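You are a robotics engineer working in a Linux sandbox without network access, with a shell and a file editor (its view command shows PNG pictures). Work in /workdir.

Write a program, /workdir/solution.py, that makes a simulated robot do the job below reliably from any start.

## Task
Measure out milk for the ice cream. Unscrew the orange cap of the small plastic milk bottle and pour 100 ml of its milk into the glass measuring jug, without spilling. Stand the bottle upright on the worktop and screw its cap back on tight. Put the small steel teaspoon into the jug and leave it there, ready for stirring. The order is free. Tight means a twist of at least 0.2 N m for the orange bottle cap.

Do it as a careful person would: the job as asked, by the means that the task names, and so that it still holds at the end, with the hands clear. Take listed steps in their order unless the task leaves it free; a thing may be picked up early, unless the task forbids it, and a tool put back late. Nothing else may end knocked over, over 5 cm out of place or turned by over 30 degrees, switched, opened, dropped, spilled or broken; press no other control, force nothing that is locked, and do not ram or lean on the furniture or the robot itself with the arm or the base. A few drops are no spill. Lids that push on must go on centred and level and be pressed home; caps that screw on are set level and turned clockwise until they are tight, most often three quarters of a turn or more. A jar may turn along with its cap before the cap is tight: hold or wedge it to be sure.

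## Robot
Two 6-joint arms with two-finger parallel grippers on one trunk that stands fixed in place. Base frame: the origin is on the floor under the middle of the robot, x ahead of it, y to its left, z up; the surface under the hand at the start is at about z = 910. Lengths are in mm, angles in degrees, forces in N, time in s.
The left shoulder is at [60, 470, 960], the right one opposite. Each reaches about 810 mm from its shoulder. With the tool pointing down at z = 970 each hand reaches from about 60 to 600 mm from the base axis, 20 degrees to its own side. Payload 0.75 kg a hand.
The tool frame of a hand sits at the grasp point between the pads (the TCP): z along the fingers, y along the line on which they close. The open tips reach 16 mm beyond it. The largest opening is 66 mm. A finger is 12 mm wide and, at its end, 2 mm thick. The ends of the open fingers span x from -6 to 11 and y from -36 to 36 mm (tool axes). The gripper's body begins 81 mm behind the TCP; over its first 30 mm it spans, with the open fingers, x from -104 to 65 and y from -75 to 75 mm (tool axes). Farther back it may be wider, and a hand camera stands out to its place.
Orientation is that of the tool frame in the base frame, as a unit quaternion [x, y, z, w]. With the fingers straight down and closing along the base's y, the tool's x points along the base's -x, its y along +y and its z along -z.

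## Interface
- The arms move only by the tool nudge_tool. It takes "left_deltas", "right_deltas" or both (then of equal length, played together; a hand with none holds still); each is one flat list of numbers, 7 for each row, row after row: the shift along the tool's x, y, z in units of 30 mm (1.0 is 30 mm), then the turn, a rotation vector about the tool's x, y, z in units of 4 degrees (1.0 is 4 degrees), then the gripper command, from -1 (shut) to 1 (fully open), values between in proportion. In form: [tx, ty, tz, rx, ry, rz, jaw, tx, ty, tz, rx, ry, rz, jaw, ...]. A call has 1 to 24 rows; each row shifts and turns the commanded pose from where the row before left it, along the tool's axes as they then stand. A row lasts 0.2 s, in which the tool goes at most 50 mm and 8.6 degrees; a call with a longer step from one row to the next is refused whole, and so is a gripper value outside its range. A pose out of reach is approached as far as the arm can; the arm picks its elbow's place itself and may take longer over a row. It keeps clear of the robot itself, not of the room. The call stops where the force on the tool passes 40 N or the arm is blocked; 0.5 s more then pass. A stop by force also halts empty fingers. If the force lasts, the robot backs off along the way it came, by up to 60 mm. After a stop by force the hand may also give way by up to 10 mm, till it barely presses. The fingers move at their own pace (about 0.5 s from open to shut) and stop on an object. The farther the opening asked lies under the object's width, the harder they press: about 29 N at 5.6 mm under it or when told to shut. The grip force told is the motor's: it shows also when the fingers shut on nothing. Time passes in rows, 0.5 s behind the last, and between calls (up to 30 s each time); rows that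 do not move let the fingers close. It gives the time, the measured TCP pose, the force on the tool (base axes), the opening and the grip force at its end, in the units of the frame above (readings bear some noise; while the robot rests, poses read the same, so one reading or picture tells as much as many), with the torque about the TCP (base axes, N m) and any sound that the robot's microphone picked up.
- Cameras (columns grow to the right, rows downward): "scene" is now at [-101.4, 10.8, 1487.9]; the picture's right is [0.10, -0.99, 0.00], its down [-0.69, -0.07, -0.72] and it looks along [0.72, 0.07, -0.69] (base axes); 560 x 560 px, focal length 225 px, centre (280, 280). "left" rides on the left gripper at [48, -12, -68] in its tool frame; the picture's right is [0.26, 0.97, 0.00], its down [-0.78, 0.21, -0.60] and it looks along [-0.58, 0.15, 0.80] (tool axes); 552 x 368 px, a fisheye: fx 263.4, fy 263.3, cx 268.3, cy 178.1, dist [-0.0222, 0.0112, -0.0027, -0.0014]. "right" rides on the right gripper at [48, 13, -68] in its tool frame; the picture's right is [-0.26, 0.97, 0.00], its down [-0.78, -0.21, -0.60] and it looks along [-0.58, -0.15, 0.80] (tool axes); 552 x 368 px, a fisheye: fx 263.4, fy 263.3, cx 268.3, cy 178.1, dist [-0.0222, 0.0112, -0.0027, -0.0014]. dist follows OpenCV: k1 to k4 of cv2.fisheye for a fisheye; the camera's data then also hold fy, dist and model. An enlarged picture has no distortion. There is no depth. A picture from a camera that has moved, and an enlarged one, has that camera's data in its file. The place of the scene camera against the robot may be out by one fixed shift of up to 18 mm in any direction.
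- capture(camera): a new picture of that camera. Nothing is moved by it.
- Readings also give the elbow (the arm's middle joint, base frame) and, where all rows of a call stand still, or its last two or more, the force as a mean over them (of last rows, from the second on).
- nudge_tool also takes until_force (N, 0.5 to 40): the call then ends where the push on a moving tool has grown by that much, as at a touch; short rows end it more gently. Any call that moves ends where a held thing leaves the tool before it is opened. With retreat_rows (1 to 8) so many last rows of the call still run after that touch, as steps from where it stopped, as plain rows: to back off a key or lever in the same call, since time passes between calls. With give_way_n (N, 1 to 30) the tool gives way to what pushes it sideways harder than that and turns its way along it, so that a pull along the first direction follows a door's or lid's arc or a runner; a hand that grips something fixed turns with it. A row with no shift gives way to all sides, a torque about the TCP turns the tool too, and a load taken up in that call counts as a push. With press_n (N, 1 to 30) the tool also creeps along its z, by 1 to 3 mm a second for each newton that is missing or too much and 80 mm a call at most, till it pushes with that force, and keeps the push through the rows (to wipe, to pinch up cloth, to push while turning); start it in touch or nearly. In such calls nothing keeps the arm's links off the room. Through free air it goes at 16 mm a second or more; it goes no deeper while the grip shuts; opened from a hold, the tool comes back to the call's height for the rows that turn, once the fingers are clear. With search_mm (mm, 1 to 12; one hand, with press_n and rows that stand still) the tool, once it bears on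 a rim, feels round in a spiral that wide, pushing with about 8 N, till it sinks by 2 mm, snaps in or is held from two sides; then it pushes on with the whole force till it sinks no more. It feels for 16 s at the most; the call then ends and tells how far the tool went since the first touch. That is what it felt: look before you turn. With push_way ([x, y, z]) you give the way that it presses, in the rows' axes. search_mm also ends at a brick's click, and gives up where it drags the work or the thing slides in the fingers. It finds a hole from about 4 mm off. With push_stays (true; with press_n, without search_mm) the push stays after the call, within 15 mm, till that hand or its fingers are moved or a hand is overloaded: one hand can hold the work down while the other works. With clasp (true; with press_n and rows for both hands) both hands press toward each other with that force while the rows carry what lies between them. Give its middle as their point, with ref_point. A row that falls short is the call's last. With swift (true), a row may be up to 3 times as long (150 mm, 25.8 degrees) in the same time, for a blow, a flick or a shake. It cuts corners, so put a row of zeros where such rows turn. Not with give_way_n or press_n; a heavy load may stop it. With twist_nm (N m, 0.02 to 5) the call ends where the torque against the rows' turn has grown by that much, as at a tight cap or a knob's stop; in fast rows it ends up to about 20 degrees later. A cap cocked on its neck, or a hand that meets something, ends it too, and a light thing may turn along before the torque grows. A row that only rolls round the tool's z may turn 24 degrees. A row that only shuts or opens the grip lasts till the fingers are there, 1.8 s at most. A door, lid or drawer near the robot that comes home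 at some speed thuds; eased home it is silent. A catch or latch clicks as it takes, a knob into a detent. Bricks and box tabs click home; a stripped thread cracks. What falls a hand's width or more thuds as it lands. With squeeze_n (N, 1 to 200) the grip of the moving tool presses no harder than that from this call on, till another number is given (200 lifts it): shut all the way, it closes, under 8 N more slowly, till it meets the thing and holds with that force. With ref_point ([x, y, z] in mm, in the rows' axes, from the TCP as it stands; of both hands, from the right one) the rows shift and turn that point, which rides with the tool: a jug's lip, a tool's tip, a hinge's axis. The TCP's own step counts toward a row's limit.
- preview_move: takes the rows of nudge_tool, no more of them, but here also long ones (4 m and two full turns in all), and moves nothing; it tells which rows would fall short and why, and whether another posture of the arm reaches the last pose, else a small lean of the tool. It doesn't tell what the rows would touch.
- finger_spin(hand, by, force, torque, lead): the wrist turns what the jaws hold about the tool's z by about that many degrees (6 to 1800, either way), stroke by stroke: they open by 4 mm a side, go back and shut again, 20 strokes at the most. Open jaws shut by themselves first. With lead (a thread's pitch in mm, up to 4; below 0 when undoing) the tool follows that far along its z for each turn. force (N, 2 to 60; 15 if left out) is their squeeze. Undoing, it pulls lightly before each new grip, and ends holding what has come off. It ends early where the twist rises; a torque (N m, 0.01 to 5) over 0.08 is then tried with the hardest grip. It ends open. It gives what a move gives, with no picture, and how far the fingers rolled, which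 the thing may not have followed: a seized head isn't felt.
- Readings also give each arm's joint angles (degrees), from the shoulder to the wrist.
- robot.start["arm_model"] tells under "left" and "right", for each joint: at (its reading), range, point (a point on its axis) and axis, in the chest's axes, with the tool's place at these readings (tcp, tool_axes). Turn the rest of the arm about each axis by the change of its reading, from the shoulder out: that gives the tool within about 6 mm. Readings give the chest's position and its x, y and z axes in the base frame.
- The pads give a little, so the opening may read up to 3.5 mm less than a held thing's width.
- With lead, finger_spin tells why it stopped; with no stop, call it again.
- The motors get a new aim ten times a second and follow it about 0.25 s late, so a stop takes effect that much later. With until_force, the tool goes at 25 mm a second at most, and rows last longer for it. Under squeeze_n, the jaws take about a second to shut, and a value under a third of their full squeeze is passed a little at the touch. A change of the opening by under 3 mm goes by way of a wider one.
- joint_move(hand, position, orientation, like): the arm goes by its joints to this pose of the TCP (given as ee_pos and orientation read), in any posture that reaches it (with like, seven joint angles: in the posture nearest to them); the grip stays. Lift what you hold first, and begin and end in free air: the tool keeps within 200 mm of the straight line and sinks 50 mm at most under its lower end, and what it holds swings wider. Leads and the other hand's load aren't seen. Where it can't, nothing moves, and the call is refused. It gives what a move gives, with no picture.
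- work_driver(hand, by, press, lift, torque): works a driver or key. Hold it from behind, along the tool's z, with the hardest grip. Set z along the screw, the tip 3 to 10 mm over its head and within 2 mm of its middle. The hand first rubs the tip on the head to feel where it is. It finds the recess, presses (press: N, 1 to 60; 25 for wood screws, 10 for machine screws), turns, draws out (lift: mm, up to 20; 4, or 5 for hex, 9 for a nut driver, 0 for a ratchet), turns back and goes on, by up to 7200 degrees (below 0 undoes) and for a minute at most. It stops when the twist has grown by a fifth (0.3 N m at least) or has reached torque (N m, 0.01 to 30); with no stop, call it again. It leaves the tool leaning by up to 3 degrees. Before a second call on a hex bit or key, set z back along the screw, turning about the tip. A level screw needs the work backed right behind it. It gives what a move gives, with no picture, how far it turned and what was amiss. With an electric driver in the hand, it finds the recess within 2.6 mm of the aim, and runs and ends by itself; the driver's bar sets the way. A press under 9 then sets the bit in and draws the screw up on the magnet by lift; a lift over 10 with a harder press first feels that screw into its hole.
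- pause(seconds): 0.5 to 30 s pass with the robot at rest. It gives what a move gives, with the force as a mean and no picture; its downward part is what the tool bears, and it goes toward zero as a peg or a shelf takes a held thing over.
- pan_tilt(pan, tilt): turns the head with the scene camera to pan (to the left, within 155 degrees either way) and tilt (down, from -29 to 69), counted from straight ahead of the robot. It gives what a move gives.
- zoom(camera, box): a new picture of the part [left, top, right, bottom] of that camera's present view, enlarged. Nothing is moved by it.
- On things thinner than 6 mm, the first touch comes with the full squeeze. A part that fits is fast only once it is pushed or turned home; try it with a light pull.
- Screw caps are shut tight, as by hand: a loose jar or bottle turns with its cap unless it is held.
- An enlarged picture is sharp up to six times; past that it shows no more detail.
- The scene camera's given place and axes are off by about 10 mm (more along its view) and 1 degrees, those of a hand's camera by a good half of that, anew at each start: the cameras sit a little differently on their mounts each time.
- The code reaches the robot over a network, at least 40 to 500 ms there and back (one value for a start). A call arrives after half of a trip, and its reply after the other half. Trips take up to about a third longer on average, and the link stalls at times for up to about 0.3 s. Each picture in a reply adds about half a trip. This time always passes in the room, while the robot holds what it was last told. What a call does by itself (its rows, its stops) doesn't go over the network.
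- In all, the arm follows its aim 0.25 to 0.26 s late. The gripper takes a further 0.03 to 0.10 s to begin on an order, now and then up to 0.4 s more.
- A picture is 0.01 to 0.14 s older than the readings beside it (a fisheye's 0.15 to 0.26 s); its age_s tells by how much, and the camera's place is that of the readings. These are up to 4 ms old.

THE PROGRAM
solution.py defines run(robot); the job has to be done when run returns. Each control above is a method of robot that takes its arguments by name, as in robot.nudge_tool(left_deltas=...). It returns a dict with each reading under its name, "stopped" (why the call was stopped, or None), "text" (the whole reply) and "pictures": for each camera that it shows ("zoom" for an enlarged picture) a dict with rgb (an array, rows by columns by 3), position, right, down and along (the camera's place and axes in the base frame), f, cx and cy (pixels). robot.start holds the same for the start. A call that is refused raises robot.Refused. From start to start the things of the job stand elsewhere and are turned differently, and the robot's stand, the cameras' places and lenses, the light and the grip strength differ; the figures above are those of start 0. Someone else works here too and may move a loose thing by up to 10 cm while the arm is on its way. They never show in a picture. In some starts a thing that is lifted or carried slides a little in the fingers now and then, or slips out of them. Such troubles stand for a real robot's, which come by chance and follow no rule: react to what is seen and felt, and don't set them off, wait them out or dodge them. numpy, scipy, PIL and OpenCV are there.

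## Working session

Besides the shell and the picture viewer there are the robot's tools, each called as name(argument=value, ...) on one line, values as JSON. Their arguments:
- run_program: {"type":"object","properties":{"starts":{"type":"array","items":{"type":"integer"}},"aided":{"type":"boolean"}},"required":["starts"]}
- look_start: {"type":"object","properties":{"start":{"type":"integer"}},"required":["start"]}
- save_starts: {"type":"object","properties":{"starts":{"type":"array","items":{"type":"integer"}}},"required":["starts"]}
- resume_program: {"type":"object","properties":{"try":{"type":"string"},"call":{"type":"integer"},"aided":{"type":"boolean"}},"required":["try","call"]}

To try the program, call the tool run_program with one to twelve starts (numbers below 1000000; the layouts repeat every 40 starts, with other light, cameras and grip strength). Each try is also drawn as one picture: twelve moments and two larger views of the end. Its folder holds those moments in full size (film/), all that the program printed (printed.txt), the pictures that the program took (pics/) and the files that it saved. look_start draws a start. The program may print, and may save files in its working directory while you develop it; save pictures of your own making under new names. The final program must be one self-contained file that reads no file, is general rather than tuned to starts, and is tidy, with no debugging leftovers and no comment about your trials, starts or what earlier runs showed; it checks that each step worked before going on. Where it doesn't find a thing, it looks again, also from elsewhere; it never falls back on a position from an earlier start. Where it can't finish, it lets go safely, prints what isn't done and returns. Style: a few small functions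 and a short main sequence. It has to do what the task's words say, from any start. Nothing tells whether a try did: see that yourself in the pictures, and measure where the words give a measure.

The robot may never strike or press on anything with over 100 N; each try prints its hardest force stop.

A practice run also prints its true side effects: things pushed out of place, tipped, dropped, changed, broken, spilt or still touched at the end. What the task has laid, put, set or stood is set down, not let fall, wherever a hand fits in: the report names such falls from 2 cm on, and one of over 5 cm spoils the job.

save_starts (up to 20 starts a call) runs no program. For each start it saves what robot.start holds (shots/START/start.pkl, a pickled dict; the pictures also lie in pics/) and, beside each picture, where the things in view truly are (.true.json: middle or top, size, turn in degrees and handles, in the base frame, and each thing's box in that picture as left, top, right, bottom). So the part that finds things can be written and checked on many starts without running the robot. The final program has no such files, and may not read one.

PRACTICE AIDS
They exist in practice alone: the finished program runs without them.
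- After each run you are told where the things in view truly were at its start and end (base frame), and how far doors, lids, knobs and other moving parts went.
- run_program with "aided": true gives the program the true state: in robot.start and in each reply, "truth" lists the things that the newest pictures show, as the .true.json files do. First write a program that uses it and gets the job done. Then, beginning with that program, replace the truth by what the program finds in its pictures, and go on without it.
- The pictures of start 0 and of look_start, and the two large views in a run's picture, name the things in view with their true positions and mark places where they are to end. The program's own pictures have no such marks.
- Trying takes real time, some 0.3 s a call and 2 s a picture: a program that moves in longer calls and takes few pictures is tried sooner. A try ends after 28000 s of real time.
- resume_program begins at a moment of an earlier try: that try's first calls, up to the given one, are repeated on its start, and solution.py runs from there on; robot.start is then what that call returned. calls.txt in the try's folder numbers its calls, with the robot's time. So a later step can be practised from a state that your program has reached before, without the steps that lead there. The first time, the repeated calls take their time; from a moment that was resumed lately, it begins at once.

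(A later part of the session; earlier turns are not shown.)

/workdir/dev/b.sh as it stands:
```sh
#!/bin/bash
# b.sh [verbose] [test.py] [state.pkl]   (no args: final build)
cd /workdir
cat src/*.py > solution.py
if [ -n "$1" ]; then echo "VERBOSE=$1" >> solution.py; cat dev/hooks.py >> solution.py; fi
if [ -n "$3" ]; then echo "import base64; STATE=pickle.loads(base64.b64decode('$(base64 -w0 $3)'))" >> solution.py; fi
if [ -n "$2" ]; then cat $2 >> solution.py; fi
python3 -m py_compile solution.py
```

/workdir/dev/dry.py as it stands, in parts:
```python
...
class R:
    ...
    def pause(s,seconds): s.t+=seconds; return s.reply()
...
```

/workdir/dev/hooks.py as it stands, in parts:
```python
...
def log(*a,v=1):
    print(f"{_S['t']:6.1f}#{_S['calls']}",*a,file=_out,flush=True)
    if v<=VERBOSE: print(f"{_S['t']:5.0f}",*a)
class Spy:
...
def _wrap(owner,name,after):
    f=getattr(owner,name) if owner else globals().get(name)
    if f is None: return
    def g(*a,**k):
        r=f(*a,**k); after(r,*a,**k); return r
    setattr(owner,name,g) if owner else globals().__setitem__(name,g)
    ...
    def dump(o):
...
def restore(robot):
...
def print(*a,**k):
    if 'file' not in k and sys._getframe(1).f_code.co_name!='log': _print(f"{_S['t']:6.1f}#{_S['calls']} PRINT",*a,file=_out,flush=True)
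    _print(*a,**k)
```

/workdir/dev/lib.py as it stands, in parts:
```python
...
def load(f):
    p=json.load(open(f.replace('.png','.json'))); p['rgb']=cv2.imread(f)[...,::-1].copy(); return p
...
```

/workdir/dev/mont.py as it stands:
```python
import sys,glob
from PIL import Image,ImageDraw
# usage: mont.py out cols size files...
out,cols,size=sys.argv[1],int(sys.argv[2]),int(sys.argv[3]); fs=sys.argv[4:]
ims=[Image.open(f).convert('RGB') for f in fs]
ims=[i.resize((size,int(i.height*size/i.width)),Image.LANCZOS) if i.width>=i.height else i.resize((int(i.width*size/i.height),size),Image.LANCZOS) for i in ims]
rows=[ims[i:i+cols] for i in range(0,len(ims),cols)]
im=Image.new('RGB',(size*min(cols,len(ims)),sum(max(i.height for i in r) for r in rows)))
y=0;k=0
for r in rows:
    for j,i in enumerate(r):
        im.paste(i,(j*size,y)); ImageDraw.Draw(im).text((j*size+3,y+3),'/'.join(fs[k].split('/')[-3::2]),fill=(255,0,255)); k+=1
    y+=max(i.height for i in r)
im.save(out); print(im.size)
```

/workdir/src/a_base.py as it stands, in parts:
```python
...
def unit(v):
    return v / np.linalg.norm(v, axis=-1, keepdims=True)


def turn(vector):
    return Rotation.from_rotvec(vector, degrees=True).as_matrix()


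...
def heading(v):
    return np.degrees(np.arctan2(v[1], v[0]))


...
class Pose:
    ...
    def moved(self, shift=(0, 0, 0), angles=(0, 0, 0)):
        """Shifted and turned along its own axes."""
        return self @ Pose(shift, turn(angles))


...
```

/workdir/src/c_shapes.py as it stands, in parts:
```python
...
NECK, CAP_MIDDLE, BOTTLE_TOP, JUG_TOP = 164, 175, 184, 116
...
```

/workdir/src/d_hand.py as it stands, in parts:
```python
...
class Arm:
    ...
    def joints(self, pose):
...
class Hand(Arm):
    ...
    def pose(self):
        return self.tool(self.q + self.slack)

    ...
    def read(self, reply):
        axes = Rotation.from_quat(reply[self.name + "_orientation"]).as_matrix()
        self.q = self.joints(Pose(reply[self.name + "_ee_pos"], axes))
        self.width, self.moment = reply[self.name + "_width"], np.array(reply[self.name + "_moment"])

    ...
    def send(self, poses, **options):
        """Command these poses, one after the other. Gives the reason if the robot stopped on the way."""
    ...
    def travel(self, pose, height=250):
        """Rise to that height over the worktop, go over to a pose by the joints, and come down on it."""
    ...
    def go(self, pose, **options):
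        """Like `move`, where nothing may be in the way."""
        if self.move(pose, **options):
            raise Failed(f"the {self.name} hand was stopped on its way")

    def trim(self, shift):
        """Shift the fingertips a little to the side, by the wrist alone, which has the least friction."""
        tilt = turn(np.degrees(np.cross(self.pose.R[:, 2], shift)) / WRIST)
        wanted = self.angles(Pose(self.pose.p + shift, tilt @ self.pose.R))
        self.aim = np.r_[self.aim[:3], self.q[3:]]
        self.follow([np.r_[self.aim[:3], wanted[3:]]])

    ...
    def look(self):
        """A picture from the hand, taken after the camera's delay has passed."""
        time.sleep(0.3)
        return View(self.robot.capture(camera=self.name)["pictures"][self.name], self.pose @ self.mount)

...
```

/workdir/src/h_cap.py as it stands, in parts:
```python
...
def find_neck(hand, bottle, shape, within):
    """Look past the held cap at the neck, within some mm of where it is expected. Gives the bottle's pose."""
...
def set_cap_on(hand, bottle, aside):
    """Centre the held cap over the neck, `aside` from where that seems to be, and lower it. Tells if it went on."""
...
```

```bash
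cd /workdir && for s in 105 106 110 112 115 135; do echo == $s; grep -E "twist|STOPPED|tight" runs/042_start$s/log.txt | cut -c1-200; done; grep -E "neck|set_cap_on|capseat" runs/042_start105/log.txt | cut -c1-150 | head -120
```

```text
== 105
 267.0#165 twist None -158.0 [ 0.4 -0.2 -0. ]
 660.9#404 STOPPED stopped in row 22 (right hand): the torque grew by the amount asked; the commanded pose is now the measured on
 660.9#404 twist stopped in row 22 (right hand) 114.0 [-0.2  0.3  0. ]
 662.5#405 tight [0.1 0.  0.5]
== 106
 309.4#209 twist None 162.0 [ 0.3  0.4 -0. ]
 541.0#316 STOPPED stopped in row 22 (left hand): the torque grew by the amount asked; the commanded pose is now the measured one
 541.0#316 twist stopped in row 22 (left hand): -107.0 [0.3 0.4 0.1]
 542.5#317 tight [0.3 0.1 0.6]
== 110
 302.4#210 twist None 158.0 [ 0.1  0.1 -0.1]
 514.7#316 STOPPED stopped in row 23 (left hand): the torque grew by the amount asked; the commanded pose is now the measured one
 514.7#316 twist stopped in row 23 (left hand): -114.0 [ 0.1  0.1 -0.5]
 516.1#317 tight [0.  0.1 0.1]
== 112
 239.3#167 twist None -156.0 [ 0.1 -0.2 -0. ]
 470.5#273 STOPPED stopped in row 23 (right hand): the torque grew by the amount asked; the commanded pose is now the measured on
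 470.5#273 twist stopped in row 23 (right hand) 115.0 [-0.   0.2 -0.1]
 471.9#274 tight [-0.2  0.2  0.3]
== 115
 286.6#177 twist None 160.0 [ 0.2  0.  -0. ]
 574.3#325 STOPPED stopped in row 23 (left hand): the torque grew by the amount asked; the commanded pose is now the measured one
 574.3#325 twist stopped in row 23 (left hand): -113.0 [-0.  -0.2 -0.2]
 575.9#326 tight [0.2 0.4 0.2]
== 135
 266.2#158 twist None 162.0 [ 0.1  0.2 -0. ]
 530.2#288 STOPPED stopped in row 22 (left hand): the torque grew by the amount asked; the commanded pose is now the measured one
 530.2#288 twist stopped in row 22 (left hand): -110.0 [0.2 0.  0.1]
 531.8#289 tight [-0.   0.   0.6]
 253.3#162 r capseat 39.2 [-0.4 -0.8  9.8] 
 270.2#168 r capseat 39.1 [-0.  -0.2  8.7] 
 479.5#256 r capseat 39.0 [-0.4 -0.1  9. ] 
 479.5#257 fit neck_shape 0.4 [ 356.9 -120.2  908.8] r[  0.    0.  -39.6] d [0.3 0.3 0. ]
 479.5#257 r neck cap-neck [-21.2 -16.1  40.4] true 
 485.4#260 r capseat 39.0 [-0.1 -0.   8.7] 
 485.4#261 fit half_neck_shape 0.66 [ 356.  -121.8  908.8] r[  0.    0.  -39.6] d [-0.9 -0.1  0. ]
 485.4#261 r neck cap-neck [ 1.6  1.  20.7] true 
 488.0#263 r capseat 39.0 [-0.1 -0.1  8.6] 
 488.0#264 fit half_neck_shape 0.71 [ 357.  -121.   908.8] r[  0.    0.  -39.6] d [-0.5  0.8  0. ]
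 488.0#264 r neck cap-neck [-1.1 -1.6 21.2] true 
 490.7#266 r capseat 39.0 [-0.2  0.   8.7] 
 490.7#267 fit half_neck_shape 0.83 [ 355.9 -121.9  908.8] r[  0.   -0.  -39.6] d [0.4 0.6 0. ]
 490.7#267 r neck cap-neck [-0.2 -0.7 21.6] true 
 494.6#268 r set_cap_on False [ 4.6  5.5 16.6]
 497.7#271 r capseat 39.0 [-0.1 -0.2  8.7] 
 497.7#272 fit half_neck_shape 0.5 [ 356.  -121.8  908.8] r[  0.    0.  -39.6] d [-0.9 -0.1  0. ]
 497.7#272 r neck cap-neck [ 2.7  0.9 21.5] true 
 500.3#274 r capseat 39.0 [-0.2 -0.   8.7] 
 500.3#275 fit half_neck_shape 0.67 [ 356.2 -121.5  908.8] r[  0.    0.  -39.6] d [0.2 0.3 0. ]
 500.3#275 r neck cap-neck [-0.7 -0.6 21.3] true 
 502.8#277 r capseat 39.0 [-0.1  0.   8.7] 
 502.8#278 fit half_neck_shape 0.69 [ 356.2 -121.8  908.8] r[  0.   -0.  -39.6] d [ 0.  -0.3  0. ]
 502.8#278 r neck cap-neck [ 0.6  0.8 21.6] true 
 505.3#280 r capseat 39.0 [-0.2  0.   8.7] 
 505.3#281 fit half_neck_shape 0.71 [ 356.6 -121.3  908.8] r[  0.   -0.  -39.6] d [0.4 0.5 0. ]
 505.3#281 r neck cap-neck [-1.3 -1.  21.8] true 
 508.0#283 r capseat 39.0 [-0.1 -0.   8.7] 
 508.0#284 fit half_neck_shape 0.8 [ 355.9 -122.   908.8] r[  0.   -0.  -39.6] d [-0.7 -0.7  0. ]
 508.0#284 r neck cap-neck [-0.2  0.2 22.4] true 
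 512.1#285 r set_cap_on False [ 4.4  6.6 16.5]
 515.3#288 r capseat 39.0 [-0.  -0.1  8.5] 
 515.3#289 fit half_neck_shape 0.7 [ 356.  -121.8  908.8] r[  0.    0.  -39.6] d [-0.9 -0.2  0. ]
 515.3#289 r neck cap-neck [ 1.8  0.8 21.9] true 
 517.9#291 r capseat 39.0 [-0.  -0.2  8.4] 
 517.9#292 fit half_neck_shape 0.75 [ 356.8 -120.9  908.8] r[  0.    0.  -39.6] d [-0.7  1.   0. ]
 517.9#292 r neck cap-neck [-1.6 -3.4 21.4] true 
 520.5#294 r capseat 39.0 [-0.1 -0.2  8.6] 
 520.5#295 fit half_neck_shape 0.75 [ 355.9 -122.   908.8] r[  0.   -0.  -39.6] d [-0.9  0.3  0. ]
 520.5#295 r neck cap-neck [ 1.2 -1.  22.2] true 
 524.7#296 r set_cap_on False [ 4.8  3.2 16.3]
 527.8#299 r capseat 39.0 [-0.  -0.2  8.6] 
 527.8#300 fit half_neck_shape 0.56 [ 355.8 -121.8  908.8] r[  0.    0.  -39.6] d [ 0.4 -0.2  0. ]
 527.8#300 r neck cap-neck [ 1.8  0.2 19.4] true 
 530.6#302 r capseat 39.0 [-0.1 -0.1  8.6] 
 530.6#303 fit half_neck_shape 0.64 [ 355.9 -121.8  908.8] r[  0.    0.  -39.6] d [0.1 0.  0. ]
 530.6#303 r neck cap-neck [ 0.6 -0.7 19.3] true 
 533.2#305 r capseat 39.0 [-0.   0.   8.5] 
 533.2#306 fit half_neck_shape 0.67 [ 355.8 -122.   908.8] r[  0.   -0.  -39.6] d [-0.1 -0.2  0. ]
 533.2#306 r neck cap-neck [-0.7 -0.3 19.7] true 
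 535.9#308 r capseat 39.0 [-0.1 -0.1  8.7] 
 535.9#309 fit half_neck_shape 0.68 [ 356.7 -122.1  908.8] r[  0.   -0.  -39.6] d [-0.6 -0.1  0. ]
 535.9#309 r neck cap-neck [-2.2  0.4 19.3] true 
 538.7#311 r capseat 39.0 [-0.1 -0.   8.6] 
 538.7#312 fit half_neck_shape 0.81 [ 355.7 -121.8  908.8] r[  0.   -0.  -39.6] d [-1.   0.2  0. ]
 538.7#312 r neck cap-neck [-0.7  0.6 19.7] true 
 542.8#313 r set_cap_on False [ 4.6  6.9 16.7]
 546.0#316 r capseat 39.0 [-0.1 -0.1  8.6] 
 546.0#317 fit half_neck_shape 0.53 [ 355.8 -121.9  908.8] r[  0.    0.  -39.6] d [-1.1 -0.3  0. ]
 546.0#317 r neck cap-neck [ 2.3  0.9 20.1] true 
 548.7#319 r capseat 39.0 [-0.1 -0.   8.6] 
 548.7#320 fit half_neck_shape 0.74 [ 356.6 -122.5  908.8] r[  0.   -0.  -39.6] d [-0.7 -0.6  0. ]
 548.7#320 r neck cap-neck [-0.1  0.6 20.7] true 
 551.5#322 r capseat 39.0 [-0.1  0.   8.6] 
 551.5#323 fit half_neck_shape 0.64 [ 355.8 -122.1  908.8] r[  0.   -0.  -39.6] d [-0.8 -1.1  0. ]
 551.5#323 r neck cap-neck [ 1.3  1.4 20.9] true 
 555.6#324 r set_cap_on False [ 5.2  6.4 16.3]
 558.8#327 r capseat 39.0 [-0.1  0.1  8.5] 
 558.8#328 fit half_neck_shape 0.63 [ 355.7 -122.1  908.8] r[  0.    0.  -39.6] d [ 0.3 -0.4  0. ]
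 558.8#328 r neck cap-neck [ 2.2  2.7 20.1] true 
 561.5#330 r capseat 39.0 [-0.1  0.   8.5] 
 561.5#331 fit half_neck_shape 0.69 [ 356.4 -121.1  908.8] r[  0.    0.  -39.6] d [ 0.7 -0.5  0. ]
 561.5#331 r neck cap-neck [-3.4 -2.8 20. ] true 
 564.2#333 r capseat 39.0 [-0.1 -0.1  8.6] 
 564.2#334 fit half_neck_shape 0.73 [ 355.5 -122.3  908.8] r[  0.   -0.  -39.6] d [-0.9  0.3  0. ]
 564.2#334 r neck cap-neck [-0.5 -0.3 20.3] true 
 568.2#335 r set_cap_on False [ 0.1  0.8 16.6]
 571.4#338 r capseat 39.0 [-0.1 -0.   8.7] 
 571.4#339 fit half_neck_shape 0.75 [ 355.6 -121.9  908.8] r[  0.    0.  -39.6] d [ 0.2 -0.2  0. ]
 571.4#339 r neck cap-neck [ 0.7  0.2 21.2] true 
 574.1#341 r capseat 39.0 [-0.  -0.3  8.6] 
 574.1#342 fit half_neck_shape 0.62 [ 355.6 -121.8  908.8] r[  0.    0.  -39.6] d [0. 0. 0.]
 574.1#342 r neck cap-neck [ 1.9 -0.8 21.4] true 
 578.1#343 r set_cap_on False [ 8.2  4.9 16.8]
 581.5#346 r capseat 39.0 [-0.1  0.1  8.6] 
 581.5#347 fit half_neck_shape 0.65 [ 355.6 -121.6  908.8] r[  0.    0.  -39.6] d [0.3 0.  0. ]
 581.5#347 r neck cap-neck [ 2.2  2.3 20.8] true 
 584.2#349 r capseat 39.0 [-0.  -0.2  8.6] 
 584.2#350 fit half_neck_shape 0.77 [ 357.7 -120.4  908.8] r[  0.    0.  -39.6] d [ 0.5 -0.3  0. ]
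 584.2#350 r neck cap-neck [-4.4 -1.  20.8] true 
 587.0#352 r capseat 39.0 [-0.1  0.   8.7] 
 587.0#353 fit half_neck_shape 0.8 [ 355.6 -122.   908.8] r[  0.   -0.  -39.6] d [-0.5 -0.1  0. ]
 587.0#353 r neck cap-neck [-0.9  2.9 21.8] true 
 589.7#355 r capseat 39.0 [-0.2 -0.1  8.8] 
 589.7#356 fit half_neck_shape 0.71 [ 355.7 -121.7  908.8] r[  0.   -0.  -39.6] d [ 0.1 -1.2  0. ]
 589.7#356 r neck cap-neck [-1.7  2.5 22.6] true 
 592.3#358 r capseat 39.0 [-0.2 -0.   8.7] 
 592.3#359 fit half_neck_shape 0.77 [ 355.7 -121.8  908.8] r[  0.   -0.  -39.6] d [ 0.1 -0.1  0. ]
 592.3#359 r neck cap-neck [-2.9  1.5 22.7] true 
 594.9#361 r capseat 39.0 [-0.2 -0.   8.8] 
 594.9#362 fit half_neck_shape 0.77 [ 355.6 -121.9  908.8] r[  0.   -0.  -39.6] d [-0.2 -0.1  0. ]
 594.9#362 r neck cap-neck [-2.5  1.5 25.5] true 
 598.9#363 r set_cap_on False [-1.4  7.6 17. ]
 602.9#367 r capseat 39.0 [-0.3 -0.1  9. ] 
 602.9#368 fit neck_shape 0.42 [ 356.3 -120.4  908.8] r[  0.    0.  -39.6] d [-0.3 -0.   0. ]
 602.9#368 r neck cap-neck [-20.9 -16.3  42.7] true 
 608.5#371 r capseat 39.0 [-0.  -0.1  8.7] 
 608.5#372 fit half_neck_shape 0.67 [ 355.7 -121.7  908.8] r[  0.    0.  -39.6] d [-0.6 -1.2  0. ]
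 608.5#372 r neck cap-neck [ 1.2  1.4 21.8] true 
 611.2#374 r capseat 39.0 [-0.  -0.1  8.7] 
 611.2#375 fit half_neck_shape 0.77 [ 355.6 -121.7  908.8] r[  0.   -0.  -39.6] d [-0. -0.  0.]
 611.2#375 r neck cap-neck [-0.8 -1.3 22.3] true 
 613.7#377 r capseat 39.0 [-0.1 -0.1  8.7] 
 613.7#378 fit half_neck_shape 0.76 [ 355.5 -122.1  908.8] r[  0.   -0.  -39.6] d [-0.1 -0.4  0. ]
 613.7#378 r neck cap-neck [ 0.5  0.  22.3] true 
 617.9#379 r set_cap_on False [ 1.9  1.  11.2]
 621.1#382 r capseat 39.0 [-0.1 -0.1  8.8] 
 621.1#383 fit half_neck_shape 0.7 [ 355.4 -121.9  908.8] r[  0.    0.  -39.6] d [-0.9  0.1  0. ]
 621.1#383 r neck cap-neck [ 0.5 -0.2 20.5] true 
 625.3#384 r set_cap_on False [ 5.4  4.5 16.5]
```

View /workdir/runs/042_start105/film.png

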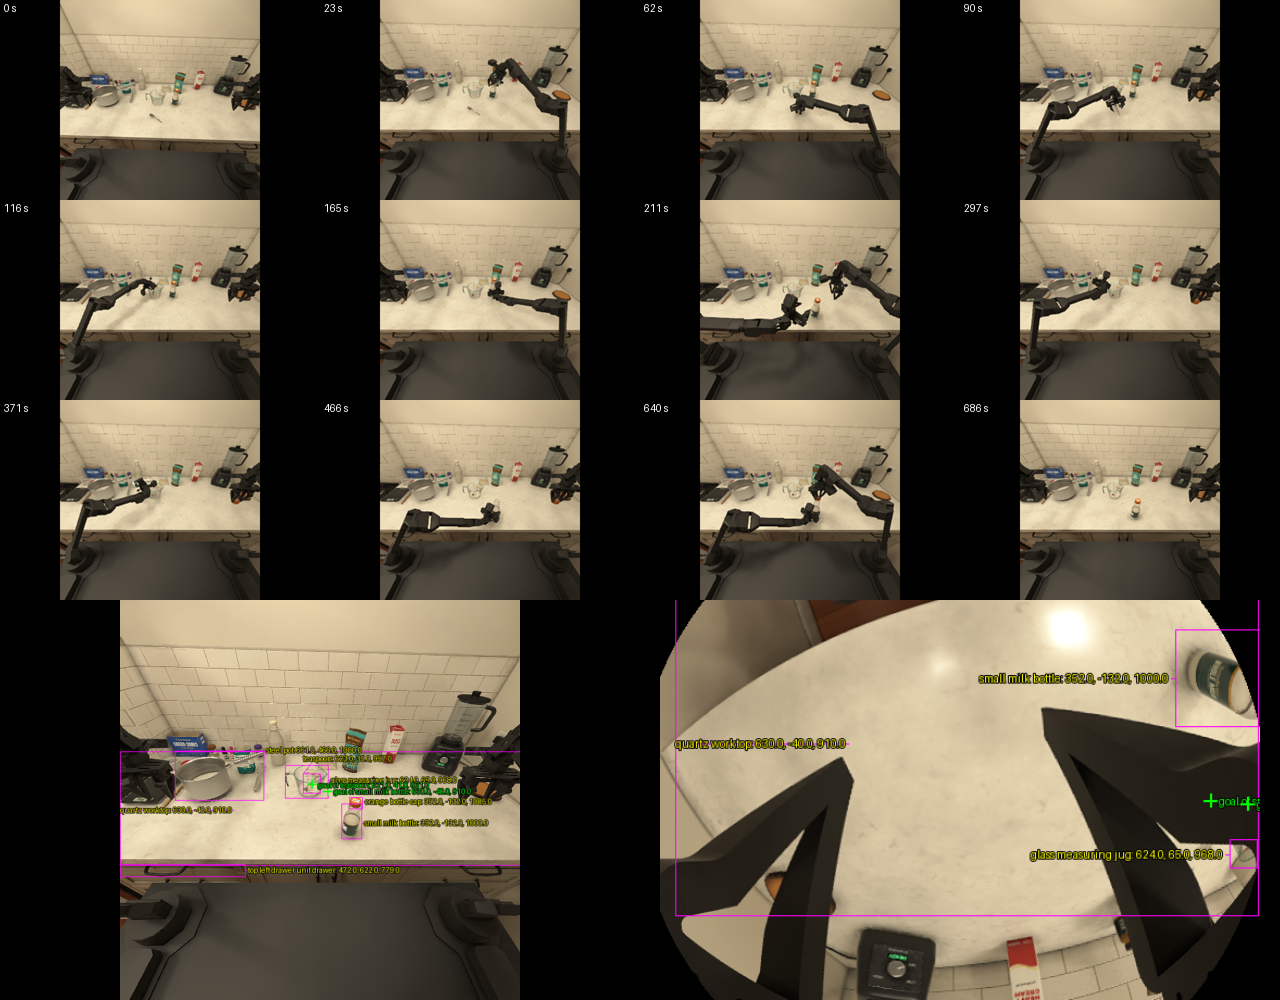

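```bash
cd /workdir && ls dev; grep -h TEXT runs/042_*/log.txt | cut -c1-200 | sed 's/^ *[0-9.]*#[0-9]* //' | sort | uniq -c | sort -rn | head; grep MARK runs/042_*/log.txt; python3 -c "
import json,glob
f=glob.glob('shots/0/pics/*scene.true.json')[0]
for t in json.load(open(f)) if isinstance(json.load(open(f)),list) else json.load(open(f))['things']:
    if 'cap' in t['name'] or 'milk' in t['name']: print(t)
"; sed -n '/^ 479.5#257/,/^ 515.3#288/p' runs/042_start105/log.txt | grep " r p=" | cut -c1-220
```

```text
b.sh
base.py
bot.py
cal.py
cal2.py
common.py
core.py
dry.py
dry_extra.py
ds.py
fing.py
fing2.py
hand.py
hooks.py
lib.py
mcrop.py
milk.py
mk.sh
mock.py
mont.py
s011.pkl
show.sh
sub.py
t1.py
t10.py
t11.py
t12.py
t2.py
t3.py
t4.py
t5.py
t6.py
t7.py
t8.py
t9.py
u1.py
u2.py
u3.py
u4.py
u5.py
vis.py
runs/042_start105/log.txt: 270.2#168 MARK m1 168
runs/042_start105/log.txt: 467.1#252 MARK m2 252
runs/042_start106/log.txt: 312.2#212 MARK m1 212
runs/042_start106/log.txt: 506.5#301 MARK m2 301
runs/042_start110/log.txt: 304.8#213 MARK m1 213
runs/042_start110/log.txt: 469.1#289 MARK m2 289
runs/042_start112/log.txt: 241.9#170 MARK m1 170
runs/042_start112/log.txt: 434.2#260 MARK m2 260
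runs/042_start115/log.txt: 289.5#180 MARK m1 180
runs/042_start115/log.txt: 483.5#261 MARK m2 261
runs/042_start135/log.txt: 269.3#161 MARK m1 161
runs/042_start135/log.txt: 452.6#239 MARK m2 239
{'name': 'small milk bottle', 'centre': [647.0, -234.0, 1000.0], 'size': [63.0, 62.0, 180.0], 'yaw': -5.0, 'tilt': 0, 'foot_top_z': [910.0, 1090.0], 'box': [353, 233, 377, 273]}
{'name': 'orange bottle cap', 'centre': [647.0, -234.0, 1085.0], 'size': [41.0, 41.0, 18.0], 'yaw': -5.0, 'tilt': 0, 'foot_top_z': [1076.0, 1094.0], 'box': [365, 226, 379, 236]}
 483.8#258 r p=[ 356.9 -120.4 1128.8] dp=[-0.4 -0.3  0. ] dR=[-0.1  0.2  0.1] q=[  50   26   40   -1  115 -158] F=[-16.9, -19.7, -17.6] M=[0.4, -0.24, 0.04] w=39.0
 485.4#259 r p=[ 357.8 -120.8 1113.3] dp=[ 0.6 -0.7 -0.6] dR=[-0.   0.2 -0.1] q=[  50   24   47   -1  110 -158] F=[17.6, 21.2, 13.9] M=[-0.41, 0.21, -0.06] w=39.0
 488.0#262 r p=[ 356.2 -122.6 1113.7] dp=[ 0.5 -2.1 -0.1] dR=[-0.1 -0.  -0.2] q=[  50   23   47   -1  110 -158] F=[14.2, 16.1, 8.5] M=[0.27, -0.4, 0.0] w=39.0
 490.7#265 r p=[ 356.  -122.4 1114.2] dp=[-1.2 -3.5  0.4] dR=[-0.4  0.3 -0.2] q=[  50   23   47   -1  110 -158] F=[-4.3, -6.2, -8.5] M=[-0.32, 0.22, 0.04] w=39.0
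 494.6#268 r p=[ 355.9 -122.2 1108.9] dp=[-1.3 -3.3 17.1] dR=[ 2.  -1.8 -0.1] q=[  50   20   54   -1  104 -158] F=[14.9, 17.4, 23.8] M=[-0.53, 0.23, -0.01] w=39.0
 496.2#269 r p=[ 357.8 -122.1 1127.2] dp=[ 0.8 -2.  -1.4] dR=[-0.1  0.  -0.1] q=[  50   25   41   -1  114 -158] F=[-15.7, -20.1, -17.3] M=[0.32, -0.27, 0.02] w=39.0
 497.7#270 r p=[ 358.8 -121.1 1113.9] dp=[ 1.8 -1.   0.4] dR=[ 0.1 -0.2 -0.2] q=[  50   24   47   -2  110 -158] F=[18.5, 20.9, 14.5] M=[-0.3, 0.34, 0.06] w=39.0
 500.3#273 r p=[ 355.8 -122.1 1113.9] dp=[-0.2 -1.6  0.3] dR=[0.  0.1 0.1] q=[  50   23   47   -1  110 -158] F=[13.7, 15.7, 7.5] M=[0.29, -0.35, 0.0] w=39.0
 502.8#276 r p=[ 357.  -121.1 1114.1] dp=[ 0.7 -1.5  0.6] dR=[ 0.2 -0.  -0.2] q=[  50   23   47   -1  110 -158] F=[16.5, 20.6, 14.3] M=[-0.36, 0.22, 0.0] w=39.0
 505.3#279 r p=[ 355.6 -122.2 1114.4] dp=[-0.6 -3.1  0.8] dR=[-0.2  0.1  0.1] q=[  50   23   47   -1  110 -159] F=[6.0, 7.9, 0.4] M=[0.31, -0.36, -0.07] w=39.0
 508.0#282 r p=[ 355.9 -121.8 1114.9] dp=[-1.1 -3.   1.4] dR=[-0.   0.3 -0.2] q=[  50   23   47   -1  110 -159] F=[-3.0, -3.3, -7.2] M=[-0.39, 0.26, -0.05] w=39.0
 512.1#285 r p=[ 356.5 -121.3 1108.8] dp=[-0.5 -2.5 17.2] dR=[ 2.1 -1.5 -0.3] q=[  50   20   54   -1  104 -159] F=[14.0, 16.3, 22.1] M=[-0.49, 0.25, 0.03] w=39.0
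 513.7#286 r p=[ 358.7 -120.  1128.3] dp=[ 1.7  0.1 -0.3] dR=[ 0.2  0.  -0.4] q=[  50   26   40   -1  114 -158] F=[-16.2, -20.4, -17.3] M=[0.36, -0.18, 0.07] w=39.0
 515.3#287 r p=[ 357.8 -121.1 1114.2] dp=[ 0.8 -0.9  0.7] dR=[-0.1 -0.  -0.3] q=[  50   24   46   -1  110 -158] F=[18.4, 21.4, 13.8] M=[-0.23, 0.32, 0.04] w=39.0
```

```bash
cd /workdir && cat dev/u3.py; cat dev/u5.py | head -30; ls runs/042_start105 | head -30; ls runs/042_start105 | grep -c jpg
```

```text
def test(robot):
    S=restore(robot); scene=S['scene']; h=[k for k in scene.hands if k.seat and k.width<45][0]; fitting=S['fitting']
    h.travel((fitting.cap@h.seat.inv).moved([-25,0,-38])); bottle=fitting.bottle
    for _ in range(3): bottle=find_neck(h,bottle,fitting.cap+(bottle.p-fitting.bottle.p),0.01)
    seated=(fitting.cap+(bottle.p-fitting.bottle.p))@h.seat.inv
    def st(tag):
        v=h.look(); log(tag,h.pose.p-seated.p,_S['last'][h.name+'_force'],_tr('orange bottle cap','small milk bottle'),v=0); return v
    for d in ([2,2],[-2,2],[-3,-3]):
        p=seated+[*d,0]
        h.go(p+Z*24,step=10); h.go(p+Z*16,step=4,tries=3); v=st('above'); zoom(robot,h.name,v,bottle@(Z*NECK),80)
        r=robot.nudge_tool(**{h.name+'_deltas':[0,0,0,0,0,0,-1]*8},press_n=6,search_mm=5); h.read(r); h.settle(); st('search')
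        h.go(p+Z*24,step=4)
def screw_on(helper,bottle):
    scene=_S['scene']; robot=scene.robot; h=max(scene.hands,key=lambda h:h.width)
    robot.pause(seconds=20); log('level',milk_in(*scene.head.study_jug(scene.places[JUG])).round(1),v=0)
    retry(lift_bottle,h)
    jug=standing(h.pose.p+[60,h.side*60,0]); az=heading(jug.p-h.shoulder)-h.side*25
    for t in (0,40,70,90,110,135,150):
        h.move(tipping(h,jug,az,t)+Z*20,angle=3)
        if t>60: robot.pause(seconds=4)
    robot.pause(seconds=10); log(_tr('small milk bottle'),v=0)
    raise SystemError
_wrap(None,'open_bottle',lambda r,scene,p,h:_S.update(scene=scene))
calls.txt
f005_jug.jpg
f005_jug.pkl
f008_jug.jpg
f008_jug.pkl
f011_bottle.jpg
f011_bottle.pkl
f014_teaspoon.jpg
f014_teaspoon.pkl
f015_jug.jpg
f015_jug.pkl
f017_jug.jpg
f017_jug.pkl
f018_jug.jpg
f018_jug.pkl
f021_teaspoon.jpg
f021_teaspoon.pkl
f023_teaspoon.jpg
f023_teaspoon.pkl
f046_jug.jpg
f046_jug.pkl
f047_bottle.jpg
f047_bottle.pkl
f048_teaspoon.jpg
f048_teaspoon.pkl
f049_jug.jpg
f049_jug.pkl
f051_jug.jpg
f051_jug.pkl
f052_jug.jpg
169
```

```bash
cd /workdir && python3 dev/mont.py /tmp/a.png 3 420 runs/042_start105/f26{1,4,7}_half*.jpg runs/042_start105/f257_neck*.jpg runs/042_start105/f26{0,6}_held_cap*.jpg
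```

```text
(1260, 840)
```

View /tmp/a.png

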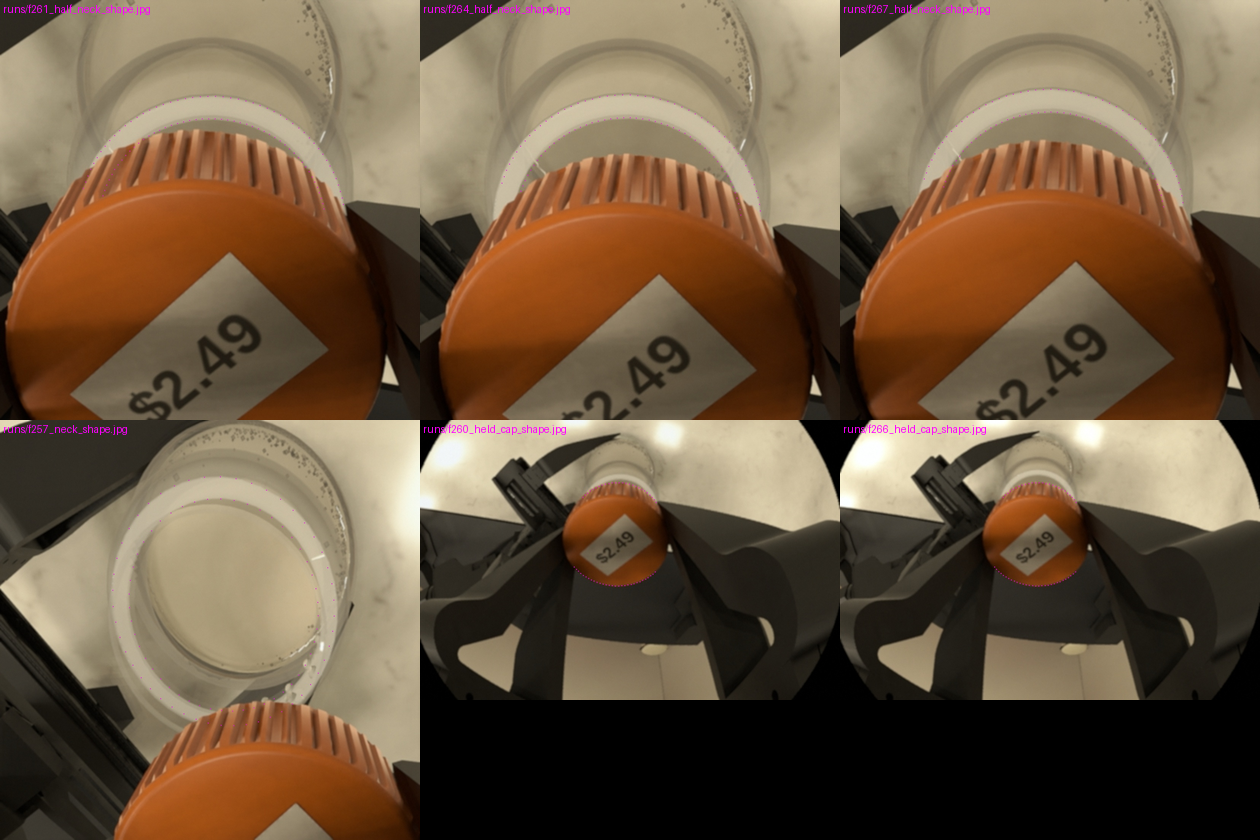

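```bash
cd /workdir && cat > dev/mm.py <<'E'
import pickle,sys
d='runs/'+sys.argv[1]
a,b=pickle.load(open(d+'/m1.pkl','rb')),pickle.load(open(d+'/m2.pkl','rb'))
b['bottle']=a['bottle']; pickle.dump(b,open('/tmp/state.pkl','wb'))
E
cat > dev/v1.py <<'E'
def test(robot):
    S=restore(robot); scene=S['scene']; bottle=S['bottle']; h=[k for k in scene.hands if k.seat and k.width<45][0]
    def nk(r,hh,b,shape,within):
        T=_S['truth']; c,bo=T['orange bottle cap'],T['small milk bottle']
        true=np.subtract(c['centre'],bo['centre'])-Z*85; est=h.pose@h.seat@(Z*CAP_MIDDLE)-r@(Z*CAP_MIDDLE)
        free,sh=_fit(_S['zv'],shape,r,(3,3,5,.01,.01,.01),(3,3,2))
        R=turn(Z*heading(h.pose.R[:,0]))
        log('E',est@R,'T',true@R,'free',(free.p-r.p)@R,'tilt',c['tilt'],bo['tilt'],v=0)
    _fit=fit
    _wrap(None,'zoom',lambda r,*a:_S.update(zv=r)); _wrap(None,'find_neck',nk)
    h.travel((bottle@h.seat.inv).moved([-25,0,-42])); bottle=find_neck(h,bottle,neck_shape,21)
    for k in range(3):
        set_cap_on(h,bottle,0*X); h.look(); T=_S['truth']; c,bo=T['orange bottle cap'],T['small milk bottle']
        log('  after',(np.subtract(c['centre'],bo['centre'])-Z*85)@turn(Z*heading(h.pose.R[:,0])),c['tilt'],bo['tilt'],c['yaw']-bo['yaw'],v=0)
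E
python3 dev/mm.py 042_start105 && dev/b.sh 0 dev/v1.py /tmp/state.pkl
```

```text
(no output)
```

resume_program(try="042_start105", call=252, aided=true)

```text
start 105: the program ran to its end; ended at 529 s after 54 calls; force stops 0; side effects: small milk is still touched; small milk/cap is still touched; picture: runs/043_start105/film.png
truly, at the start (base frame, mm): small milk bottle middle [597.0, -138.0, 1000.0], turned -32.0 degrees; glass measuring jug middle [626.0, 64.0, 968.0], turned -95.0 degrees; quartz worktop top [630.0, -40.0, 910.0], turned -90.0 degrees; teaspoon middle [404.0, 44.0, 917.0], turned 53.0 degrees; steel pot middle [661.0, 466.0, 1000.0], turned -64.0 degrees; top left drawer unit drawer middle [472.0, 622.0, 779.0], slid to 0.0 (shut 0.0, open 475.0); orange bottle cap middle [597.0, -138.0, 1085.0], turned -32.0 degrees
truly, at the end (base frame, mm): small milk bottle middle [359.0, -130.0, 1000.0], turned -14.0 degrees; glass measuring jug middle [623.0, 65.0, 968.0], turned -97.0 degrees; quartz worktop top [630.0, -40.0, 910.0], turned -90.0 degrees; teaspoon middle [619.0, 30.0, 958.0], turned 136.0 degrees; orange bottle cap middle [361.0, -126.0, 1100.0], turned -51.0 degrees; latex finger cot middle [766.0, 1.0, 916.0], turned -28.0 degrees
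truly, parts that move: top left drawer unit drawer slides from 0 (shut) to 475 (open) mm: 0 at the start, 0 to 0 on the way, 0 at the end
  473 E [-25.6  -3.9  39.7] T [-22.9  -2.   38. ] free [-0.1 -0.5  2.6] tilt 3 0
  479 E [ 1.8  0.1 21.4] T [ 3.2  1.7 20. ] free [ 0.5 -0.1  2.5] tilt 3 0
  482 E [ 0.6 -0.3 21.3] T [ 1.8  1.3 20. ] free [ 0.5 -0.1  2.4] tilt 4 0
  486 r set_cap_on True [-0.6 -1.   4.7]
  486   after [0.5 0.9 3. ] 0 0 -38.0
  490 E [ 2.6 -0.2 20.6] T [ 2.7  0.8 19. ] free [ 0.6 -0.2  2.8] tilt 1 0
  493 E [-3.7 -1.4 20.4] T [-2.7 -0.8 20. ] free [ 0.4 -0.1  2. ] tilt 1 0
  496 E [ 1.   0.5 20.2] T [ 1.4  0.4 20. ] free [ 0.5 -0.1  2.3] tilt 0 0
  499 E [-0.9 -0.  21.1] T [-0.9  0.5 20. ] free [ 0.4 -0.1  2.2] tilt 0 0
  501 E [-1.  -0.1 21.6] T [-0.9  0.5 21. ] free [ 0.4 -0.1  2.1] tilt 0 0
  504 E [ 1.1  0.7 25. ] T [ 1.8  1.3 24. ] free [ 0.5 -0.1  2.4] tilt 1 0
  509 r set_cap_on True [-1.7 -2.3  4.1]
  509   after [0. 0. 3.] 0 0 -36.0
  513 E [-0.  -0.8 20.6] T [ 0.  0. 19.] free [ 0.6 -0.2  3. ] tilt 1 0
  516 E [ 2.  -0.1 20.5] T [ 1.8  1.3 19. ] free [ 0.6 -0.2  2.9] tilt 1 0
  519 E [ 1.   0.5 20.9] T [ 1.   1.7 20. ] free [ 0.4 -0.1  2.3] tilt 1 0
  522 E [ 0.8  0.8 21.9] T [ 1.   1.7 21. ] free [ 0.5 -0.1  2.5] tilt 1 0
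  524 E [-0.7  0.5 23.3] T [-0.4  1.4 23. ] free [ 0.4 -0.1  2.2] tilt 1 0
  529 r set_cap_on False [ 8.2 10.9 17.4]
  529   after [ 3.7  2.5 15. ] 4 0 -37.0
```

```bash
cd /workdir && grep -E " r p=| E " runs/043_start105/log.txt | cut -c1-200; python3 - <<'E'
import pickle,numpy as np
np.set_printoptions(precision=2,suppress=True)
S=pickle.load(open('/tmp/state.pkl','rb'))
for h in S['scene'][2]['hands'][1]: print(h[2]['name'],h[2]['lag'][1].T,h[2]['slack'][1])
E
grep -n "nudge" runs/043_start105/calls.txt | tail -12 | cut -c1-260
```

```text
 471.6#2 r p=[ 335.9 -137.9 1161.6] dp=[-0.4 -0.7  1.6] dR=[-0.2  0.  -0. ] q=[  51   22   39   -1  119 -158] F=[-13.6, -17.9, -17.4] M=[0.35, -0.18, 0.02] w=38.8
 472.8#3 r p=[ 336.4 -135.8 1132.9] dp=[ 0.1  1.4 -1.6] dR=[-0.2  0.2  0.3] q=[  51   19   51   -1  111 -158] F=[16.0, 19.3, 14.4] M=[-0.34, 0.18, -0.04] w=38.8
 472.8#5 E [-25.6  -3.9  39.7] T [-22.9  -2.   38. ] free [-0.1 -0.5  2.6] tilt 3 0
 477.6#6 r p=[ 357.5 -120.6 1129.4] dp=[ 0.7 -0.7  0.2] dR=[ 0.1  0.1 -0.2] q=[  50   26   40   -1  115 -158] F=[-16.8, -18.4, -17.6] M=[0.23, -0.35, -0.06] w=38.8
 479.2#7 r p=[ 356.9 -121.1 1114.4] dp=[ 0.1 -1.2  0.1] dR=[-0.   0.1 -0.2] q=[  50   24   47   -1  110 -158] F=[18.4, 21.2, 14.9] M=[-0.41, 0.19, -0.06] w=38.8
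 479.2#9 E [ 1.8  0.1 21.4] T [ 3.2  1.7 20. ] free [ 0.5 -0.1  2.5] tilt 3 0
 481.9#10 r p=[ 356.3 -121.8 1114.4] dp=[ 0.6 -1.5  0.1] dR=[ 0.1  0.  -0.1] q=[  50   24   47   -1  110 -158] F=[14.7, 17.2, 9.0] M=[0.29, -0.37, -0.01] w=38.8
 481.9#12 E [ 0.6 -0.3 21.3] T [ 1.8  1.3 20. ] free [ 0.5 -0.1  2.4] tilt 4 0
 486.1#13 r p=[ 355.6 -122.7 1097.7] dp=[-0.1 -2.4  5.5] dR=[ 0.7 -0.4 -0.1] q=[  50   21   54   -1  105 -158] F=[15.0, 17.9, 15.5] M=[-0.29, 0.19, 0.03] w=38.8
 488.4#15 r p=[ 358.3 -121.8 1127.3] dp=[ 1.6 -2.  -1.7] dR=[-0.2  0.  -0.3] q=[  50   26   41   -2  114 -158] F=[-16.0, -18.5, -16.1] M=[0.36, -0.22, 0.02] w=38.8
 490.0#16 r p=[ 358.8 -120.8 1114.1] dp=[ 2.1 -1.   0.1] dR=[-0.2  0.  -0.3] q=[  50   24   46   -2  111 -158] F=[18.1, 22.1, 15.2] M=[-0.4, 0.2, 0.0] w=38.8
 490.0#18 E [ 2.6 -0.2 20.6] T [ 2.7  0.8 19. ] free [ 0.6 -0.2  2.8] tilt 1 0
 492.9#19 r p=[ 354.2 -124.7 1113.7] dp=[-0.1 -2.6 -0.3] dR=[-0.3  0.4 -0.2] q=[  50   24   47   -1  111 -158] F=[-1.1, -2.4, -7.8] M=[0.32, -0.28, 0.0] w=38.8
 492.9#21 E [-3.7 -1.4 20.4] T [-2.7 -0.8 20. ] free [ 0.4 -0.1  2. ] tilt 1 0
 495.8#22 r p=[ 356.6 -121.3 1113.7] dp=[ 1.4 -0.6 -0.4] dR=[ 0.3 -0.2 -0.2] q=[  50   23   47   -1  110 -158] F=[12.9, 13.3, 6.6] M=[-0.22, 0.18, 0.03] w=38.8
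 495.8#24 E [ 1.   0.5 20.2] T [ 1.4  0.4 20. ] free [ 0.5 -0.1  2.3] tilt 0 0
 498.6#25 r p=[ 355.7 -122.4 1114.6] dp=[-0.4 -2.8  0.5] dR=[-0.3  0.2 -0.2] q=[  50   23   47   -1  110 -158] F=[-0.6, -0.1, -6.4] M=[0.29, -0.38, -0.03] w=38.8
 498.6#27 E [-0.9 -0.  21.1] T [-0.9  0.5 20. ] free [ 0.4 -0.1  2.2] tilt 0 0
 501.2#28 r p=[ 355.6 -122.6 1115.1] dp=[-0.4 -2.5  1.1] dR=[ 0.1  0.1 -0.2] q=[  50   23   47   -1  110 -158] F=[-1.9, -2.5, -6.7] M=[-0.19, 0.02, -0.02] w=38.8
 501.2#30 E [-1.  -0.1 21.6] T [-0.9  0.5 21. ] free [ 0.4 -0.1  2.1] tilt 0 0
 504.0#31 r p=[ 356.1 -122.  1118.6] dp=[-0.2 -3.   4.5] dR=[ 0.1 -0.2 -0.2] q=[  50   23   46   -1  110 -158] F=[-3.1, -3.7, -6.3] M=[-0.16, 0.05, -0.02] w=38.8
 504.0#33 E [ 1.1  0.7 25. ] T [ 1.8  1.3 24. ] free [ 0.5 -0.1  2.4] tilt 1 0
 506.8#34 r p=[ 354.9 -123.4 1118. ] dp=[-0.1 -2.3  3.9] dR=[ 0.3 -0.2 -0.2] q=[  50   23   46   -1  111 -158] F=[4.0, 4.1, -1.2] M=[0.4, -0.22, 0.02] w=38.8
 509.2#35 r p=[ 355.2 -123.1 1097.6] dp=[ 0.3 -2.   5.5] dR=[ 0.6 -0.4 -0.3] q=[  50   21   54   -1  105 -158] F=[15.5, 19.1, 15.3] M=[-0.44, 0.33, -0.04] w=38.8
 511.5#37 r p=[ 358.2 -120.3 1130.1] dp=[ 1.4 -0.4  0.6] dR=[ 0.2  0.1 -0.2] q=[  50   26   39   -1  115 -158] F=[-17.4, -19.7, -18.0] M=[0.4, -0.2, 0.01] w=38.8
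 513.1#38 r p=[ 356.9 -122.  1114.2] dp=[ 0.1 -2.1 -0.4] dR=[ 0.2 -0.1  0. ] q=[  50   23   48   -1  110 -158] F=[16.2, 21.5, 14.0] M=[-0.25, 0.32, 0.04] w=38.8
 513.1#40 E [-0.  -0.8 20.6] T [ 0.  0. 19.] free [ 0.6 -0.2  3. ] tilt 1 0
 515.6#41 r p=[ 358.5 -120.5 1114.1] dp=[ 0.4 -3.  -0.4] dR=[ 0.1 -0.3 -0.2] q=[  50   23   48   -1  109 -158] F=[17.8, 19.6, 13.5] M=[-0.35, 0.23, -0.01] w=38.8
 515.6#43 E [ 2.  -0.1 20.5] T [ 1.8  1.3 19. ] free [ 0.6 -0.2  2.9] tilt 1 0
 518.8#44 r p=[ 356.9 -120.2 1114.4] dp=[-2.5 -4.2 -0.1] dR=[-0.2  0.5  0. ] q=[  50   23   48   -1  109 -159] F=[-0.8, -1.4, -6.9] M=[0.36, -0.25, 0.01] w=38.8
 518.8#46 E [ 1.   0.5 20.9] T [ 1.   1.7 20. ] free [ 0.4 -0.1  2.3] tilt 1 0
 521.7#47 r p=[ 357.  -120.7 1115.5] dp=[-1.8 -5.   0.9] dR=[-0.4  0.2 -0.3] q=[  50   23   48   -1  109 -158] F=[6.5, 6.1, 1.4] M=[0.22, -0.04, 0.04] w=38.8
 521.7#49 E [ 0.8  0.8 21.9] T [ 1.   1.7 21. ] free [ 0.5 -0.1  2.5] tilt 1 0
 524.5#50 r p=[ 356.  -121.5 1116.9] dp=[-3.  -4.9  2.4] dR=[-0.1  0.3 -0.1] q=[  50   23   48   -1  109 -159] F=[-5.4, -4.7, -10.2] M=[0.31, -0.38, -0.04] w=38.8
 524.5#52 E [-0.7  0.5 23.3] T [-0.4  1.4 23. ] free [ 0.4 -0.1  2.2] tilt 1 0
 528.6#53 r p=[ 357.9 -118.9 1110.6] dp=[-1.1 -2.3 18. ] dR=[ 2.1 -1.6 -0.2] q=[  50   20   53   -1  103 -158] F=[12.8, 16.8, 23.8] M=[-0.39, 0.53, 0.03] w=38.8
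('raw', 'left') [[-0.13 -1.07 -0.48 -0.79 -0.11  1.05]
 [ 0.19  0.8   0.44  0.17  0.41  0.12]] [-0.12  0.74 -0.26 -1.21 -0.42  0.87]
('raw', 'right') [[-0.26 -0.98 -0.05  0.58  0.09  0.01]
 [ 0.17  1.    0.55  0.09  0.36  0.19]] [-0.39  0.55 -1.34  1.32  0.41 -1.2 ]
277:277 498.6 s nudge_tool
280:280 501.2 s nudge_tool
283:283 504.0 s nudge_tool
286:286 506.8 s nudge_tool
287:287 509.2 s nudge_tool
289:289 511.5 s nudge_tool
290:290 513.1 s nudge_tool
293:293 515.6 s nudge_tool
296:296 518.8 s nudge_tool
299:299 521.7 s nudge_tool
302:302 524.5 s nudge_tool
305:305 528.6 s nudge_tool
```

```bash
cd /workdir && cat > dev/v2.py <<'E'
def test(robot):
    S=restore(robot); scene=S['scene']; bottle=S['bottle']; h=[k for k in scene.hands if k.seat and k.width<45][0]
    np.set_printoptions(precision=2)
    h.travel((bottle@h.seat.inv).moved([-25,0,-42])); bottle=find_neck(h,bottle,neck_shape,21)
    for height, step in ((40, 10), (26, 4)): h.go(bottle @ h.seat.inv + Z * height, step=step)
    q0=h.q; p0=h.pose.p; c0=h.joints(h.command); rad=unit((p0-h.shoulder)*[1,1,0]); R=turn(Z*heading(rad))
    def st(t): log(t,'q',(h.q-q0)[:5],'c',(h.joints(h.command)-c0)[:5],'p',(h.pose.p-p0)@R,'F',(_S['last'][h.name+'_force']@R).round(),v=0)
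    st('0'); log(c0-q0,v=0)
    for k in range(2): h.send([h.command]); st('null')
    h.read(robot.pause(seconds=2)); st('pause')
    for d in ([-2,0,0],[2,0,0],[-2,0,0],[2,0,0],[0,2,0],[0,-2,0],[0,2,0],[-1,0,0],[-1,0,0],[1,0,0],[1,0,0]):
        h.trim(R@d); st(str(d[:2]))
E
dev/b.sh 0 dev/v2.py /tmp/state.pkl
```

```text
(no output)
```

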